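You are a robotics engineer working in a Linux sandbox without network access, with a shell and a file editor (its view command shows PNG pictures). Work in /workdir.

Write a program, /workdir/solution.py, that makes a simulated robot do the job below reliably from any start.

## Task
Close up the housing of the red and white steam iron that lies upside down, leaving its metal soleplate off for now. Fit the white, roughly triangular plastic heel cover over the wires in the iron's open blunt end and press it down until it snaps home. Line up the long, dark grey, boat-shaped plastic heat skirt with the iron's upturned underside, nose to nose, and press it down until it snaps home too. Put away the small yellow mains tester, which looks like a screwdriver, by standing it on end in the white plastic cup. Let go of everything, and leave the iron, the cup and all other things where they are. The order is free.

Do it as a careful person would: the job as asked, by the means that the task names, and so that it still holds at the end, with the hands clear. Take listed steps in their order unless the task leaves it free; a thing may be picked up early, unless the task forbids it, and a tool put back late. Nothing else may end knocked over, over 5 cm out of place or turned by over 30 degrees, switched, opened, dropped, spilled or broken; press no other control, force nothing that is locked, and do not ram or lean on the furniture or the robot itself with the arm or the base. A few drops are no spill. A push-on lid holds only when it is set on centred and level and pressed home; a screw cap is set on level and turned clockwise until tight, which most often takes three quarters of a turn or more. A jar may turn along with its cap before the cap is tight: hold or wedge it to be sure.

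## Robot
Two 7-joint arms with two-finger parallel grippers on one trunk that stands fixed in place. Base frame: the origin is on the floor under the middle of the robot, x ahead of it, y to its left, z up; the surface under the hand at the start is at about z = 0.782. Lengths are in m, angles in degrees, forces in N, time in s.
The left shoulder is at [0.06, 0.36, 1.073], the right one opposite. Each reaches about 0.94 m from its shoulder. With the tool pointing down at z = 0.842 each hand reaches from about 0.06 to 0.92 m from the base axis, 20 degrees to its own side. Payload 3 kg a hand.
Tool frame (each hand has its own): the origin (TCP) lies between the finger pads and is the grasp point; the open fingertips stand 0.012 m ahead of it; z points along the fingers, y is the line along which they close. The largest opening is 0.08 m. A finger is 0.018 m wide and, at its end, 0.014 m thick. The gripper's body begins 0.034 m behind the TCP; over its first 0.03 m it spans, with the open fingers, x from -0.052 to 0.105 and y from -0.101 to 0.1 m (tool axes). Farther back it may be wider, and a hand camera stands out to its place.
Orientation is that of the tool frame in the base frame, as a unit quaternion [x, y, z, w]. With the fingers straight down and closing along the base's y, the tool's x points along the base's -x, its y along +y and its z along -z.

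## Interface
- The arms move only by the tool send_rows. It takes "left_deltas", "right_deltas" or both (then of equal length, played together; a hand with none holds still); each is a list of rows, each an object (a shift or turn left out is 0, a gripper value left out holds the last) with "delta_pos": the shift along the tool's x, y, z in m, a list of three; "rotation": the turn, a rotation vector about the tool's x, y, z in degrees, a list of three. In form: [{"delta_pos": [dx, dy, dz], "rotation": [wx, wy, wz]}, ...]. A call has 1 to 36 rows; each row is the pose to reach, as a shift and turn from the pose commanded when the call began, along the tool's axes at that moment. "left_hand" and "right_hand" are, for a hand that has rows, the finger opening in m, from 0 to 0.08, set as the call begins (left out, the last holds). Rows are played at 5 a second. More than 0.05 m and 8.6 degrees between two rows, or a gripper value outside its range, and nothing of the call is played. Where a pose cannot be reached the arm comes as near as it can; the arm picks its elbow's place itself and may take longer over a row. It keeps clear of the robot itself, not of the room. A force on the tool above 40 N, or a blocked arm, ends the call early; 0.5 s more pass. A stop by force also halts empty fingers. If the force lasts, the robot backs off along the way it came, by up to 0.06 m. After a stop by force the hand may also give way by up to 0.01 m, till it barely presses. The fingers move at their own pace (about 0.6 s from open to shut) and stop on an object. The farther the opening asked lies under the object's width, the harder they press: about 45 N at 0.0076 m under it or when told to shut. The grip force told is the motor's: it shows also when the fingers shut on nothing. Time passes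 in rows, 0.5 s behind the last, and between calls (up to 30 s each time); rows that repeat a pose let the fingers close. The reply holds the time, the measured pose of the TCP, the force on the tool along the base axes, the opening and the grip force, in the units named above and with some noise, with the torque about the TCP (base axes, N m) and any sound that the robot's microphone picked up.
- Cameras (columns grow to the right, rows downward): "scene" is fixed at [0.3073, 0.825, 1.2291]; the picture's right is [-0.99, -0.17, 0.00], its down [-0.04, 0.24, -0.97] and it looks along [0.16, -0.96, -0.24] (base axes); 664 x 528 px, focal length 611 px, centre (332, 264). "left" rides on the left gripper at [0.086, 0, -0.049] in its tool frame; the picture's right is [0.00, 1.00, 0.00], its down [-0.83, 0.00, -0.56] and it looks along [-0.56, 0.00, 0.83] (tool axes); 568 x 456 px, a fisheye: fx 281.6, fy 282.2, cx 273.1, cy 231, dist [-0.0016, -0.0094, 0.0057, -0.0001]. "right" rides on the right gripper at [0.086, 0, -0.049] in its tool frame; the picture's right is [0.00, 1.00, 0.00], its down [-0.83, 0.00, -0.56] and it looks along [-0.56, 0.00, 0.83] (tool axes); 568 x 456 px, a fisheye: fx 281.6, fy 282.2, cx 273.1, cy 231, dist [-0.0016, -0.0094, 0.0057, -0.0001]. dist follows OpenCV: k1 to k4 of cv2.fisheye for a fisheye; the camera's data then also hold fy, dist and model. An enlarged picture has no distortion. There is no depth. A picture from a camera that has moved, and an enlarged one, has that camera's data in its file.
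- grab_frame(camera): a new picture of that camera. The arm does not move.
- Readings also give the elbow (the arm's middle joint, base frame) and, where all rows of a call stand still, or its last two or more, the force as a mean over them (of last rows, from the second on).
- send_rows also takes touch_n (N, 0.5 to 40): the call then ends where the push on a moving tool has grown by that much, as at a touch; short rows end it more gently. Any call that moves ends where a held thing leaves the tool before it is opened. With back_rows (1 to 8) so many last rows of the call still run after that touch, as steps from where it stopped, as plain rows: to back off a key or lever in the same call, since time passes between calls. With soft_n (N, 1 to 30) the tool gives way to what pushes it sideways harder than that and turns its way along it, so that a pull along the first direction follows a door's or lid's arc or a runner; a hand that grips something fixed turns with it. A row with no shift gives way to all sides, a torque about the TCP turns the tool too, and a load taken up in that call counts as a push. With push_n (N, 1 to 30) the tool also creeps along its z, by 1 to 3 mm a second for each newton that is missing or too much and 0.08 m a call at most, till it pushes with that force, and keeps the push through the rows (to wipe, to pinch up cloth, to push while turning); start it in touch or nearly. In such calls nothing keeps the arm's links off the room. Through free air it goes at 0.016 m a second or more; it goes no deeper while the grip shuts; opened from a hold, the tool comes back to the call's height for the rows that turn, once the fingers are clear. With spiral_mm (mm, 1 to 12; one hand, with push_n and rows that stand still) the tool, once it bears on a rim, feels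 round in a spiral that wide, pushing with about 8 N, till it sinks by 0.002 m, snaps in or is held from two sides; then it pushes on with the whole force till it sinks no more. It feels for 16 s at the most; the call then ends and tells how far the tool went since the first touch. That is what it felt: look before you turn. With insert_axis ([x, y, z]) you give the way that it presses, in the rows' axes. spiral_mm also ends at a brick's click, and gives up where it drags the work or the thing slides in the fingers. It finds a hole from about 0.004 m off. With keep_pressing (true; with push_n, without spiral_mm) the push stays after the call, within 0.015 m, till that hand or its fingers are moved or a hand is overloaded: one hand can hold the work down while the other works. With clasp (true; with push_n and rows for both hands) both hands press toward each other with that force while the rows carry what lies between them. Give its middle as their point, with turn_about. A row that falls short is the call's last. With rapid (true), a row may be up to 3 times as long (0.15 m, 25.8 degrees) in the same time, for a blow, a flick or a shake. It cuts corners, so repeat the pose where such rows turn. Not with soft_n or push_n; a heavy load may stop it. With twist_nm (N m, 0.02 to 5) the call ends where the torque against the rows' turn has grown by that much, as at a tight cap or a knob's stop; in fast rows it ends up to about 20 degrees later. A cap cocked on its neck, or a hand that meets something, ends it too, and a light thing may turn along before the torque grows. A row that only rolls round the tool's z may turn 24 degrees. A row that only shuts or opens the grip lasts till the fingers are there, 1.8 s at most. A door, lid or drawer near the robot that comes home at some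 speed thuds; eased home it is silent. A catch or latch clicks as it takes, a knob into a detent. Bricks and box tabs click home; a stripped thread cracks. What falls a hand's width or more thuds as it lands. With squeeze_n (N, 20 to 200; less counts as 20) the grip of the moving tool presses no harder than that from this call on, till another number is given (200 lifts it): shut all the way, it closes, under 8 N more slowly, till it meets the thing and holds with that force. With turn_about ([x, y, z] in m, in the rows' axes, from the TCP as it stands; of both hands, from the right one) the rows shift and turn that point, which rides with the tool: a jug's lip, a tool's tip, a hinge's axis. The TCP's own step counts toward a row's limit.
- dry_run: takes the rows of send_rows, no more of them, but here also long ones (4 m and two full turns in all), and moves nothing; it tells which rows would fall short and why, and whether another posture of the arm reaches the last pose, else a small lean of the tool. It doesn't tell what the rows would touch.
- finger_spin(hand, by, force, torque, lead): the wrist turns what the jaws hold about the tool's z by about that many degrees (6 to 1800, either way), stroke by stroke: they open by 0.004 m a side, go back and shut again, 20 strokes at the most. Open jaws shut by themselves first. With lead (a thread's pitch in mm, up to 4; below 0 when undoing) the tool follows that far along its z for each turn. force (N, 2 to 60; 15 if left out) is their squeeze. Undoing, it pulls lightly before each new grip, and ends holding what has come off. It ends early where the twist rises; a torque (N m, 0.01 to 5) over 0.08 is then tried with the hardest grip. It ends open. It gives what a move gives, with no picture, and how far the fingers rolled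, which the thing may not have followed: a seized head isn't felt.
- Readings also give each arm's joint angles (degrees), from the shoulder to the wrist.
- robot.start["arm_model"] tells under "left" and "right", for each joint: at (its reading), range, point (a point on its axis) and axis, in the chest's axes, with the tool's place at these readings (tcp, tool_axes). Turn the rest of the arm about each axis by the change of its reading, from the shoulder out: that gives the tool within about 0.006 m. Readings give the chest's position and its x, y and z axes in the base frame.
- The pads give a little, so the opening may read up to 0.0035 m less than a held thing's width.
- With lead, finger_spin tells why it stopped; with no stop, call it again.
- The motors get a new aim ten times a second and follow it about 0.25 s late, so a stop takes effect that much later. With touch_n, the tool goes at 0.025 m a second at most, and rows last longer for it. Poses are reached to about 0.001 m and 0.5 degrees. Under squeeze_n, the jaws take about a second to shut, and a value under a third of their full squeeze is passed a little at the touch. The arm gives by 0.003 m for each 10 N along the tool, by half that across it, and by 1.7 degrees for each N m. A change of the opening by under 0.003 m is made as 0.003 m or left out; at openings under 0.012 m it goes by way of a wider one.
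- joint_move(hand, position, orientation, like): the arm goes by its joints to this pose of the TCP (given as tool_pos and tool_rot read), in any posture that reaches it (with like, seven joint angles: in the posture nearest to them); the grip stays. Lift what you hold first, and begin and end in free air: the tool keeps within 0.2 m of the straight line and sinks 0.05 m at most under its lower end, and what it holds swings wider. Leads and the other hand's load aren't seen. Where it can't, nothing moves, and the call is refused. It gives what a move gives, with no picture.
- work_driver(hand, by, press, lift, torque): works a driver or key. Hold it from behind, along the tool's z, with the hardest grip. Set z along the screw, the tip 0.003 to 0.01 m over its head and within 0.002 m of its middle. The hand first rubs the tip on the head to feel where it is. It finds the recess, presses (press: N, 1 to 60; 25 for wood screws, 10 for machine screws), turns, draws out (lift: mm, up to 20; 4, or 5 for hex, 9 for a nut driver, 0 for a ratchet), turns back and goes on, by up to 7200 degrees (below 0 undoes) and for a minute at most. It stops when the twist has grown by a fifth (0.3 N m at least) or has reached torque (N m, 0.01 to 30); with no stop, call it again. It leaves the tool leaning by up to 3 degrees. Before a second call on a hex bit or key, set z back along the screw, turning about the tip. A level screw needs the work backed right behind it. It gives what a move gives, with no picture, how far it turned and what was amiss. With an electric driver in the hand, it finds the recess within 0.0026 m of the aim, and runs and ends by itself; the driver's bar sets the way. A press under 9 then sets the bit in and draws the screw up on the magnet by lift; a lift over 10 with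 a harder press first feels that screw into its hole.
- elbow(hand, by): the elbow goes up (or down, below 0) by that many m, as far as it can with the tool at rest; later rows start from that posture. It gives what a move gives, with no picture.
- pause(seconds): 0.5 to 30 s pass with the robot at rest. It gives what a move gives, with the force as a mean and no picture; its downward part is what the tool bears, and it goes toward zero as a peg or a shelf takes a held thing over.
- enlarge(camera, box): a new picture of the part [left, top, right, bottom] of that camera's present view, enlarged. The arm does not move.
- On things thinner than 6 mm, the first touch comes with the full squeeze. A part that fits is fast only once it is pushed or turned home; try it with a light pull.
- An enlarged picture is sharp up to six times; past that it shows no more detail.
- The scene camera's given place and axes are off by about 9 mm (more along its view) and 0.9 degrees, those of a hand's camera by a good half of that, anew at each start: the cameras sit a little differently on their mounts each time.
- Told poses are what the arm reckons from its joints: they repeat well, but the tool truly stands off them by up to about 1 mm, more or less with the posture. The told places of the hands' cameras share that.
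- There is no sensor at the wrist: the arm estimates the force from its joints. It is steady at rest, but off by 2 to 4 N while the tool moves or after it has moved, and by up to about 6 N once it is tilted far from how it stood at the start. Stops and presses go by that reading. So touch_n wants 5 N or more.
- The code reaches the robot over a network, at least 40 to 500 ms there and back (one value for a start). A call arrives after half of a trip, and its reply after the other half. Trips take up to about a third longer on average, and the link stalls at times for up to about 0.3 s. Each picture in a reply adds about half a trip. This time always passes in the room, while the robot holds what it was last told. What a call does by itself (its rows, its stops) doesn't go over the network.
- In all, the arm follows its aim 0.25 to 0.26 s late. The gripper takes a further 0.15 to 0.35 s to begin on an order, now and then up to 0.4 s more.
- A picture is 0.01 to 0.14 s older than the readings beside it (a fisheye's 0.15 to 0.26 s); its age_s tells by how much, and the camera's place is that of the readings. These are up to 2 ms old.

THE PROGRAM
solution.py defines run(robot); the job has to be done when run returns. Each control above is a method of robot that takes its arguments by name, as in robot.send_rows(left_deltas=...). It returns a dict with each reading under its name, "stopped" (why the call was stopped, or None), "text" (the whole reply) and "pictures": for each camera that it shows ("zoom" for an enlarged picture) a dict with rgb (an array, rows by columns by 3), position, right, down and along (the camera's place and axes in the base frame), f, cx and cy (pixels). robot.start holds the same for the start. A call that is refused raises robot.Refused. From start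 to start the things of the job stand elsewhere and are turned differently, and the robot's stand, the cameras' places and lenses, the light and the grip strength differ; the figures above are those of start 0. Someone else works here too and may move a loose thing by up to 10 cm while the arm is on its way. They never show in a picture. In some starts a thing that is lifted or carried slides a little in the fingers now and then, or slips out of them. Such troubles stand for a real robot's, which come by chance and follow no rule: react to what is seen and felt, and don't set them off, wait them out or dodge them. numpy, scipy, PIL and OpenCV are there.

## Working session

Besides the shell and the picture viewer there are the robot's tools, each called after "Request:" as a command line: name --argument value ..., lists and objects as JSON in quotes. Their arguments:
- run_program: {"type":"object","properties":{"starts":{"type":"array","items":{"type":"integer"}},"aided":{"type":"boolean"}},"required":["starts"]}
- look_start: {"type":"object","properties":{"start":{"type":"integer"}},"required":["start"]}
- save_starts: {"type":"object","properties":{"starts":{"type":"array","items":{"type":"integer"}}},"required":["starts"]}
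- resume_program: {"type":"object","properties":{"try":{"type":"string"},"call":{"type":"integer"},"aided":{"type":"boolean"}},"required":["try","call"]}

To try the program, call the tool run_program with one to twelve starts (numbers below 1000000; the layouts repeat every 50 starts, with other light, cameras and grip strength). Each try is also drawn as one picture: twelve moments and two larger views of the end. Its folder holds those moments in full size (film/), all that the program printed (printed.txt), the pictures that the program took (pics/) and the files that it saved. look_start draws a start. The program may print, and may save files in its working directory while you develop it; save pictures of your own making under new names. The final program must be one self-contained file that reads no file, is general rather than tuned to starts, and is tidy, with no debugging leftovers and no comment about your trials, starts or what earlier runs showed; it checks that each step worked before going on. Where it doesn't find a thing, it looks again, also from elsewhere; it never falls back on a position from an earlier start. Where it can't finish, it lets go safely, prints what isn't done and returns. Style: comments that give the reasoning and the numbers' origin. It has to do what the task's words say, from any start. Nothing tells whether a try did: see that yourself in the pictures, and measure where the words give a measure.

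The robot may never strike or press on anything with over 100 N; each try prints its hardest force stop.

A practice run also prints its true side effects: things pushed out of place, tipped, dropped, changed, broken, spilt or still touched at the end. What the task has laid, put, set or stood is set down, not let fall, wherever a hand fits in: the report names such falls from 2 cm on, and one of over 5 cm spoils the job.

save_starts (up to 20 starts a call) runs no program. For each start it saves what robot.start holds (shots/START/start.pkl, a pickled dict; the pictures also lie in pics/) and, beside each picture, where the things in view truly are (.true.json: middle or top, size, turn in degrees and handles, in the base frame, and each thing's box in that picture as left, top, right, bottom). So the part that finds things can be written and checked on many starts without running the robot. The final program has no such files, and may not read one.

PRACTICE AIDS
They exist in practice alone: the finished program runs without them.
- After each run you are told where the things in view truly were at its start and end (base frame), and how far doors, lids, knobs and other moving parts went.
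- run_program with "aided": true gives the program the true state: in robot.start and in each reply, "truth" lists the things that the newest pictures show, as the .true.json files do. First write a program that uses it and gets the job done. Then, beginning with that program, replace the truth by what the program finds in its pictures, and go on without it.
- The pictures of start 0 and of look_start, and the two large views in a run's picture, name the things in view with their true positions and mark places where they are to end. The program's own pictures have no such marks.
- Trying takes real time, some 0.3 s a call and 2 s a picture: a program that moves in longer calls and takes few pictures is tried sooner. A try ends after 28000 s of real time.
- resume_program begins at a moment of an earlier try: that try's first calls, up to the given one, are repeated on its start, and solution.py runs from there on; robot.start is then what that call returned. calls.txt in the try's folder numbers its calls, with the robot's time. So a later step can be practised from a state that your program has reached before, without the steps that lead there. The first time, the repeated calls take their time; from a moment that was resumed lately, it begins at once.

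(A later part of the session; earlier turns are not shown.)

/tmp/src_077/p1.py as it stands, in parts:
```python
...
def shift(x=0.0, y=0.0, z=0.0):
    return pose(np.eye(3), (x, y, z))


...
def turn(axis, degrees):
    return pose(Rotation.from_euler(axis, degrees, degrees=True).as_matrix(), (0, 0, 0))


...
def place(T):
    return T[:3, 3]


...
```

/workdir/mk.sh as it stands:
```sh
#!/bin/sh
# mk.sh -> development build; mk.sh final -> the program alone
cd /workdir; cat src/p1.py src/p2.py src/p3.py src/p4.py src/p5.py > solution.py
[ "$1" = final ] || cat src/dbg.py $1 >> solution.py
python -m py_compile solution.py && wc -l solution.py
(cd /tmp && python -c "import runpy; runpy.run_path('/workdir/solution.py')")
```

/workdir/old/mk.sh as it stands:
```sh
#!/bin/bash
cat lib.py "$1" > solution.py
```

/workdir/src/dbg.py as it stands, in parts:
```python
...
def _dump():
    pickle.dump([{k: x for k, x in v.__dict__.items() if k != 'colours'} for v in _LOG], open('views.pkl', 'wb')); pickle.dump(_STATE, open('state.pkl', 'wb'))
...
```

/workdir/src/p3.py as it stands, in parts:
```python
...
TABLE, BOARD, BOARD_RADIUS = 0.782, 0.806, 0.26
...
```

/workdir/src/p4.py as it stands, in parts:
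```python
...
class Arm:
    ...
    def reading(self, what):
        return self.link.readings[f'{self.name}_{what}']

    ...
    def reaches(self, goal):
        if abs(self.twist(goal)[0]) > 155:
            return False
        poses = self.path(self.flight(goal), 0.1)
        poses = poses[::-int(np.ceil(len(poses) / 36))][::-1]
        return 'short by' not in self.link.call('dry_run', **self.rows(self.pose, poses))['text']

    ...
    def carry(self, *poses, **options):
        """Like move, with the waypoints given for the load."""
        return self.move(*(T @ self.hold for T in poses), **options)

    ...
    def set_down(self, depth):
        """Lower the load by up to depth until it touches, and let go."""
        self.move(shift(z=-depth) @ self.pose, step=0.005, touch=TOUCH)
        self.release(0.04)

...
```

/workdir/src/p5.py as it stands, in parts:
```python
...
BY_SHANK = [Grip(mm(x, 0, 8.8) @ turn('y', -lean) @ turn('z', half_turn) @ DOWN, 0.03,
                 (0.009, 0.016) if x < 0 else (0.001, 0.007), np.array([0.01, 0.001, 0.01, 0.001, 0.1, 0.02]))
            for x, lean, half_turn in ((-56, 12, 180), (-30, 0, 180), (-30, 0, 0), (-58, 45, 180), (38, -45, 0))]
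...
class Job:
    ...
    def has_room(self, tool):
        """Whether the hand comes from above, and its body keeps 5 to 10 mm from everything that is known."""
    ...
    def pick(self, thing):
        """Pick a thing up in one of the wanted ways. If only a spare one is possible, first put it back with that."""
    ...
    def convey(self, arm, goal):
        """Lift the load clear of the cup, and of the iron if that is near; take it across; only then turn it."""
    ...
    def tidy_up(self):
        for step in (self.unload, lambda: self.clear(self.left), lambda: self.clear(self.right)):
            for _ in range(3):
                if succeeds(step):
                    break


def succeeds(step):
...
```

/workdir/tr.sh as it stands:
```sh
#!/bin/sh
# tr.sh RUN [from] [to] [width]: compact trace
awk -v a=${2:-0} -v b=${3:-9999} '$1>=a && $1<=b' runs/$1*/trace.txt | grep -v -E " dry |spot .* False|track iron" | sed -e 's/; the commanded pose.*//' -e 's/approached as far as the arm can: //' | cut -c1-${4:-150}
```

Request:
run_program --starts '[103,105]'

```text
start 103: the program ran to its end; ended at 129 s after 54 calls; force stops 0; side effects: none; picture: runs/084_start103/film.png
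truly, at the start (base frame, m): steam iron housing middle [0.901, -0.066, 0.867], turned 66.0 degrees; yellow mains tester middle [0.486, -0.13, 0.788], turned -90.0 degrees; plastic cup middle [0.346, -0.103, 0.83], turned -149.0 degrees; iron heel cover middle [0.541, 0.099, 0.789], turned -56.0 degrees; black rag middle [0.676, -0.425, 0.799], its own corners [[0.662, -0.26, 0.785], [0.586, -0.575, 0.785], [0.706, -0.574, 0.785], [0.779, -0.282, 0.809]], 56% lying open; iron soleplate middle [0.713, -0.135, 0.815], turned 147.0 degrees; small screw middle [0.776, -0.327, 0.809], turned -140.0 degrees; red steam seal middle [0.733, 0.062, 0.809], turned -90.0 degrees
truly, at the end (base frame, m): steam iron housing middle [0.901, -0.066, 0.867], turned 66.0 degrees; yellow mains tester middle [0.486, -0.13, 0.788], turned -90.0 degrees; plastic cup middle [0.346, -0.103, 0.83], turned -149.0 degrees; black rag middle [0.676, -0.425, 0.799], its own corners [[0.662, -0.26, 0.785], [0.586, -0.575, 0.785], [0.706, -0.574, 0.785], [0.779, -0.282, 0.809]], 56% lying open; fan motor shaft middle [0.789, -0.644, 0.913], turned to -0.0 degrees (shut 0.0, open 360.0); large fibre router front antenna middle [0.814, 0.371, 0.838], turned to 4.4 degrees (shut 4.0, open 95.0); white fan capacitor middle [0.809, -0.455, 0.818], turned -36.0 degrees; steel spring clip middle [0.793, -0.41, 0.808], turned -148.0 degrees; small screw middle [0.776, -0.327, 0.809], turned -140.0 degrees; pliers handle middle [0.822, -0.365, 0.812], turned to 0.0 degrees (shut 0.0, open 32.0); small screw middle [0.831, -0.456, 0.809], turned -5.0 degrees; large fibre router power button middle [0.869, 0.363, 0.848], slid to -0.0 (shut 0.0, open 0.002); small screw middle [0.829, -0.475, 0.809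], turned -175.0 degrees; red pliers middle [0.837, -0.377, 0.813], turned 38.0 degrees; small screw middle [0.838, -0.464, 0.809], turned -170.0 degrees
truly, parts that move: fan motor shaft turns from 0 (shut) to 360 (open) degrees: -0 at the start, -0 to -0 on the way, -0 at the end; pliers handle turns from 0 (shut) to 32 (open) degrees: 0 at the start, 0 to 0 on the way, 0 at the end; bit case lid turns from 0 (shut) to 165 (open) degrees: -0 at the start, -0 to -0 on the way, -0 at the end; large fibre router front antenna turns from 4 (shut) to 95 (open) degrees: 4.4 at the start, 4.4 to 4.4 on the way, 4.4 at the end; large fibre router back antenna turns from 18 (shut) to 95 (open) degrees: 17.7 at the start, 17.7 to 17.7 on the way, 17.7 at the end; skirt's neutral contact slides from 0 (shut) to 2 (open) mm: -0 at the start, -0 to -0 on the way, -0 at the end; skirt's live contact slides from 0 (shut) to 2 (open) mm: -0 at the start, -0 to -0 on the way, -0 at the end; brass terminal screw turns from 0 (shut) to 1080 (open) degrees: 360 at the start, 360 to 360 on the way, 360 at the end
Setback: no hand can get at the mains tester.
Setback: no hand can get at the mains tester.
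Setback: no hand can get at the mains tester.
Setback: no hand can get at the mains tester.
Setback: no hand can get at the mains tester.
done False

start 105: the program ran to its end; ended at 130 s after 55 calls; force stops 0; side effects: none; picture: runs/084_start105/film.png
truly, at the start (base frame, m): steam iron housing middle [0.951, -0.066, 0.867], turned 66.0 degrees; yellow mains tester middle [0.536, -0.13, 0.788], turned -90.0 degrees; plastic cup middle [0.319, -0.075, 0.83], turned -118.0 degrees; iron heel cover middle [0.591, 0.099, 0.789], turned -56.0 degrees; iron soleplate middle [0.763, -0.135, 0.815], turned 147.0 degrees
truly, at the end (base frame, m): steam iron housing middle [0.951, -0.066, 0.867], turned 66.0 degrees; yellow mains tester middle [0.536, -0.13, 0.788], turned -90.0 degrees; plastic cup middle [0.319, -0.075, 0.83], turned -118.0 degrees; black rag middle [0.726, -0.425, 0.799], its own corners [[0.712, -0.26, 0.785], [0.636, -0.575, 0.785], [0.756, -0.574, 0.785], [0.829, -0.282, 0.809]], 56% lying open; fan motor shaft middle [0.839, -0.644, 0.913], turned to -0.0 degrees (shut 0.0, open 360.0); large fibre router front antenna middle [0.864, 0.371, 0.838], turned to 4.4 degrees (shut 4.0, open 95.0)
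truly, parts that move: fan motor shaft turns from 0 (shut) to 360 (open) degrees: -0 at the start, -0 to -0 on the way, -0 at the end; bit case lid turns from 0 (shut) to 165 (open) degrees: -0 at the start, -0 to -0 on the way, -0 at the end; skirt's neutral contact slides from 0 (shut) to 2 (open) mm: -0 at the start, -0 to -0 on the way, -0 at the end; skirt's live contact slides from 0 (shut) to 2 (open) mm: -0 at the start, -0 to -0 on the way, -0 at the end; brass terminal screw turns from 0 (shut) to 1080 (open) degrees: 360 at the start, 360 to 360 on the way, 360 at the end; steel terminal screw turns from 0 (shut) to 1080 (open) degrees: 0 at the start, 0 to 0 on the way, 0 at the end; large fibre router front antenna turns from 4 (shut) to 95 (open) degrees: 4.4 at the start, 4.4 to 4.4 on the way, 4.4 at the end; large fibre router back antenna turns from 18 (shut) to 95 (open) degrees: 17.7 at the start, 17.7 to 17.7 on the way, 17.7 at the end
Setback: no hand can get at the mains tester.
Setback: no hand can get at the mains tester.
Setback: no hand can get at the mains tester.
Setback: no hand can get at the mains tester.
Setback: no hand can get at the mains tester.
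done False
```

```bash
cd /workdir; cat > src/x7.py <<'EOF'
def run(robot):
  try:
    j = Job(robot); left, right = j.left, j.right; t = j.tester
    wanted, ways = t.wanted, t.ways
    for _ in range(4):
        if succeeds(lambda: j.pick(t)): break
        j.tidy_up()
    c = place(j.cup.pose); side = 1 if c[1] < -0.0 else -1
    where = shift(0.42, c[1] - 0.22, TABLE + 0.0065) @ turn('z', -90)
    j.convey(right, shift(z=0.13) @ where); right.carry(shift(z=0.025) @ where); right.set_down(0.028); j.tidy_up(); t.astray = True
    g = BY_SHANK[4]
    t.wanted = t.ways = [(right, g), (left, g)]
    j.pick(t)
    arm = right if right.load else left
    print('held by', arm.name, arm.reading('width'))
    for deg in (-80, -100, -120, -60):
        where = shift(c[0], c[1], TABLE + 0.0065) @ turn('z', deg) @ shift(0.105)
        if j.has_room(where @ arm.hold) and arm.reaches(where @ arm.hold): break
    print('lay', deg, place(where))
    j.convey(arm, shift(z=0.13) @ where); arm.carry(shift(z=0.025) @ where); arm.set_down(0.028)
    j.tidy_up(); t.astray = True
    t.wanted, t.ways = wanted, ways
    for _ in range(4):
        succeeds(j.stand_tester); j.tidy_up()
        if t.done: break
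    print('done', t.done)
  finally: _dump()
EOF
./mk.sh src/x7.py
```

```text
1501 solution.py
```

Request:
run_program --starts '[102,105]'

```text
start 102: the program ran to its end; ended at 252 s after 106 calls; force stops 0; side effects: none; picture: runs/085_start102/film.png
truly, at the start (base frame, m): steam iron housing middle [0.901, -0.016, 0.867], turned 66.0 degrees; yellow mains tester middle [0.486, -0.08, 0.788], turned -90.0 degrees; plastic cup middle [0.321, 0.033, 0.83], turned -22.0 degrees; iron heel cover middle [0.541, 0.149, 0.789], turned -56.0 degrees; iron soleplate middle [0.713, -0.085, 0.815], turned 147.0 degrees; red steam seal middle [0.733, 0.112, 0.809], turned -90.0 degrees; black rag middle [0.676, -0.375, 0.799], its own corners [[0.662, -0.21, 0.785], [0.586, -0.525, 0.785], [0.706, -0.524, 0.785], [0.779, -0.232, 0.809]], 56% lying open; bit case lid middle [0.779, 0.15, 0.819], turned to -0.0 degrees (shut 0.0, open 165.0); screwdriver bit case middle [0.776, 0.158, 0.81], turned -63.0 degrees; large fibre router front antenna middle [0.814, 0.421, 0.838], turned to 4.4 degrees (shut 4.0, open 95.0); iron heat skirt middle [0.882, 0.016, 0.941], turned 57.0 degrees
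truly, at the end (base frame, m): steam iron housing middle [0.901, -0.016, 0.867], turned 66.0 degrees; yellow mains tester middle [0.334, 0.046, 0.848], turned 60.0 degrees; plastic cup middle [0.321, 0.034, 0.83], turned -22.0 degrees; black rag middle [0.676, -0.375, 0.799], its own corners [[0.662, -0.21, 0.785], [0.586, -0.525, 0.785], [0.706, -0.524, 0.785], [0.779, -0.232, 0.809]], 56% lying open; fan motor shaft middle [0.789, -0.594, 0.913], turned to -0.0 degrees (shut 0.0, open 360.0); large fibre router front antenna middle [0.814, 0.421, 0.838], turned to 4.4 degrees (shut 4.0, open 95.0); white fan capacitor middle [0.809, -0.405, 0.818], turned -36.0 degrees; steel spring clip middle [0.793, -0.36, 0.808], turned -148.0 degrees; large fibre router power button middle [0.869, 0.413, 0.848], slid to -0.0 (shut 0.0, open 0.002); ceiling fan motor middle [0.789, -0.594, 0.823], turned -90.0 degrees; pliers handle middle [0.822, -0.315, 0.812], turned to 0.0 degrees (shut 0.0, open 32.0); iron heel cover middle [0.541, 0.149, 0.789], turned -56.0 degrees
truly, parts that move: bit case lid turns from 0 (shut) to 165 (open) degrees: -0 at the start, -0 to -0 on the way, -0 at the end; large fibre router front antenna turns from 4 (shut) to 95 (open) degrees: 4.4 at the start, 4.4 to 4.4 on the way, 4.4 at the end; fan motor shaft turns from 0 (shut) to 360 (open) degrees: -0 at the start, -0 to -0 on the way, -0 at the end; pliers handle turns from 0 (shut) to 32 (open) degrees: 0 at the start, 0 to 0 on the way, 0 at the end; skirt's neutral contact slides from 0 (shut) to 2 (open) mm: -0 at the start, -0 to -0 on the way, -0 at the end; skirt's live contact slides from 0 (shut) to 2 (open) mm: -0 at the start, -0 to -0 on the way, -0 at the end; brass terminal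 screw turns from 0 (shut) to 1080 (open) degrees: 360 at the start, 360 to 360 on the way, 360 at the end; steel terminal screw turns from 0 (shut) to 1080 (open) degrees: 0 at the start, 0 to 0 on the way, 0 at the end
held by right 0.0018
lay -80 [ 0.34 -0.07  0.79]
Setback: the right arm fell short of its goal.
done True

start 105: the program crashed; ended at 105 s after 44 calls; force stops 0; side effects: none; picture: runs/085_start105/film.png
truly, at the start (base frame, m): steam iron housing middle [0.951, -0.066, 0.867], turned 66.0 degrees; yellow mains tester middle [0.536, -0.13, 0.788], turned -90.0 degrees; plastic cup middle [0.319, -0.075, 0.83], turned -118.0 degrees; iron heel cover middle [0.591, 0.099, 0.789], turned -56.0 degrees; iron soleplate middle [0.763, -0.135, 0.815], turned 147.0 degrees
truly, at the end (base frame, m): steam iron housing middle [0.951, -0.066, 0.867], turned 66.0 degrees; yellow mains tester middle [0.42, -0.297, 0.786], turned -1.0 degrees; plastic cup middle [0.319, -0.075, 0.83], turned -118.0 degrees; black rag middle [0.726, -0.425, 0.799], its own corners [[0.712, -0.26, 0.785], [0.636, -0.575, 0.785], [0.756, -0.574, 0.785], [0.829, -0.282, 0.809]], 56% lying open; fan motor shaft middle [0.839, -0.644, 0.913], turned to -0.0 degrees (shut 0.0, open 360.0); large fibre router front antenna middle [0.864, 0.371, 0.838], turned to 4.4 degrees (shut 4.0, open 95.0)
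truly, parts that move: fan motor shaft turns from 0 (shut) to 360 (open) degrees: -0 at the start, -0 to -0 on the way, -0 at the end; bit case lid turns from 0 (shut) to 165 (open) degrees: -0 at the start, -0 to -0 on the way, -0 at the end; large fibre router front antenna turns from 4 (shut) to 95 (open) degrees: 4.4 at the start, 4.4 to 4.4 on the way, 4.4 at the end; skirt's neutral contact slides from 0 (shut) to 2 (open) mm: -0 at the start, -0 to -0 on the way, -0 at the end; skirt's live contact slides from 0 (shut) to 2 (open) mm: -0 at the start, -0 to -0 on the way, -0 at the end; brass terminal screw turns from 0 (shut) to 1080 (open) degrees: 360 at the start, 360 to 360 on the way, 360 at the end; steel terminal screw turns from 0 (shut) to 1080 (open) degrees: 0 at the start, 0 to 0 on the way, 0 at the end; large fibre router back antenna turns from 18 (shut) to 95 (open) degrees: 17.7 at the start, 17.7 to 17.7 on the way, 17.7 at the end
Traceback (most recent call last):
  File "solution.py", line 1487, in run
    j.pick(t)
    ~~~~~~^^^
  File "solution.py", line 1093, in pick
    number = self.way_to(thing)
  File "solution.py", line 1427, in g
    r = f(self, *a, **k); _p(name, *show(self, r, *a, **k)); return r
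  File "solution.py", line 1070, in way_to
    raise Setback(f'no hand can get at the {thing.name}')
<run_path>.Setback: no hand can get at the mains tester
```

```bash
cd /workdir; ./tr.sh 085_start102 28 999 190; echo; cut -c1-220 runs/085_start105/trace.txt | tail -8
```

```text
 29  77.2 track mains tester [ 487.4  -81.1  788.7 -179.4    1. ] [0.66, 0.79]
 31  79.1 track mains tester [ 487.3  -80.3  789.  -179.9    1. ] [0.77]
 33  85.6 close_on right mains tester 0.0119 [30]
 42 107.1 spot mains tester True [ 421.7 -188.9  788.5  -90.8    1. ] [0.75, 0.88]
 43 107.1 way_to right [34] -0.71
 45 113.2 track mains tester [ 421.2 -190.3  788.5  -90.6    1. ] [0.8]
 47 115.0 track mains tester [ 421.2 -191.5  788.5  -90.5    1. ] [0.71]
 49 122.7 close_on right mains tester 0.0018 [34]
 53 129.4 touch stopped in row 5 (right hand): [0.3463, -0.1082, 0.8096] [2.2, -0.8, -1.1] 8
 61 146.7 track cup [320.5  31.5 783.1  -0.3   1. ] [0.75, 0.61, 0.61]
 61 146.7 tester_in_cup None
 64 154.7 spot mains tester True [339.9 -72.9 788.5 -79.9   1. ] [0.88]
 65 154.7 way_to right [34] -0.71
 67 160.4 track mains tester [340.  -74.  788.4 -79.9   1. ] [0.82]
 69 162.2 track mains tester [340.3 -75.7 788.5 -79.6   1. ] [0.65, 0.65]
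 71 170.0 close_on right mains tester 0.0018 [34]
 74 182.6 ! ["right hand out of reach, row 8 (row 8: the arm would meet the robot's body; short by 0.001 m and 6.0 degrees)"]
 74 182.6 SETBACK the right arm fell short of its goal
 79 195.6 touch stopped in row 8 (right hand): [0.5072, -0.1115, 0.799] [2.1, 0.1, -1.3] 8
 84 206.4 way_to right [30] -0.98
 86 210.7 track mains tester [485.7 -75.1 788.7 -62.2   1. ] [0.71, 0.67, 0.7]
 88 212.6 track mains tester [486.6 -75.  789.  -60.9   1. ] [0.76]
 90 218.9 close_on right mains tester 0.0119 [30]
 95 228.6 track cup [321.3  34.4 783.6  -1.    1. ] [0.7, 0.54, 0.55]
 95 228.6 see_in_hand right mains tester [-0.2 -0.5 -0.4  0.1 -0.3  0.2] [0.73]
 97 234.1 touch stopped in row 8 (right hand): [0.3537, 0.0511, 0.9025] [2.9, 1.3, -0.8] 13
104 246.9 track cup [320.9  32.3 782.8  -0.8   1. ] [0.57, 0.57]
104 246.9 tester_in_cup [0.34 0.05 0.89]

 27  42.8 way_to right [30] -0.98
 29  72.6 track mains tester [ 537.5 -131.3  788.4 -179.4    1. ] [0.74]
 31  74.4 track mains tester [ 537.8 -130.3  788.6 -179.5    1. ] [0.77]
 33  80.6 close_on right mains tester 0.0122 [30]
 36  89.8 touch stopped in row 8 (right hand): [0.4209, -0.2395, 0.7957] [1.7, -1.3, 0.6] 8
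 42 101.7 spot mains tester True [ 420.4 -297.6  788.5  -91.1    1. ] [0.69, 0.87]
 44 105.3 dry left hand would fall short: row 7, 8, 9, 10, 11, 12 (row 7: the arm would meet the other arm; short by 0.015 m and 1.0 degrees; no clear posture reaches the last pose from here)
 44 105.3 SETBACK no hand can get at the mains tester
```

```bash
cd /workdir; ./mk.sh; rm -rf /tmp/src_086; cp -r src /tmp/src_086
```

```text
1474 solution.py
```

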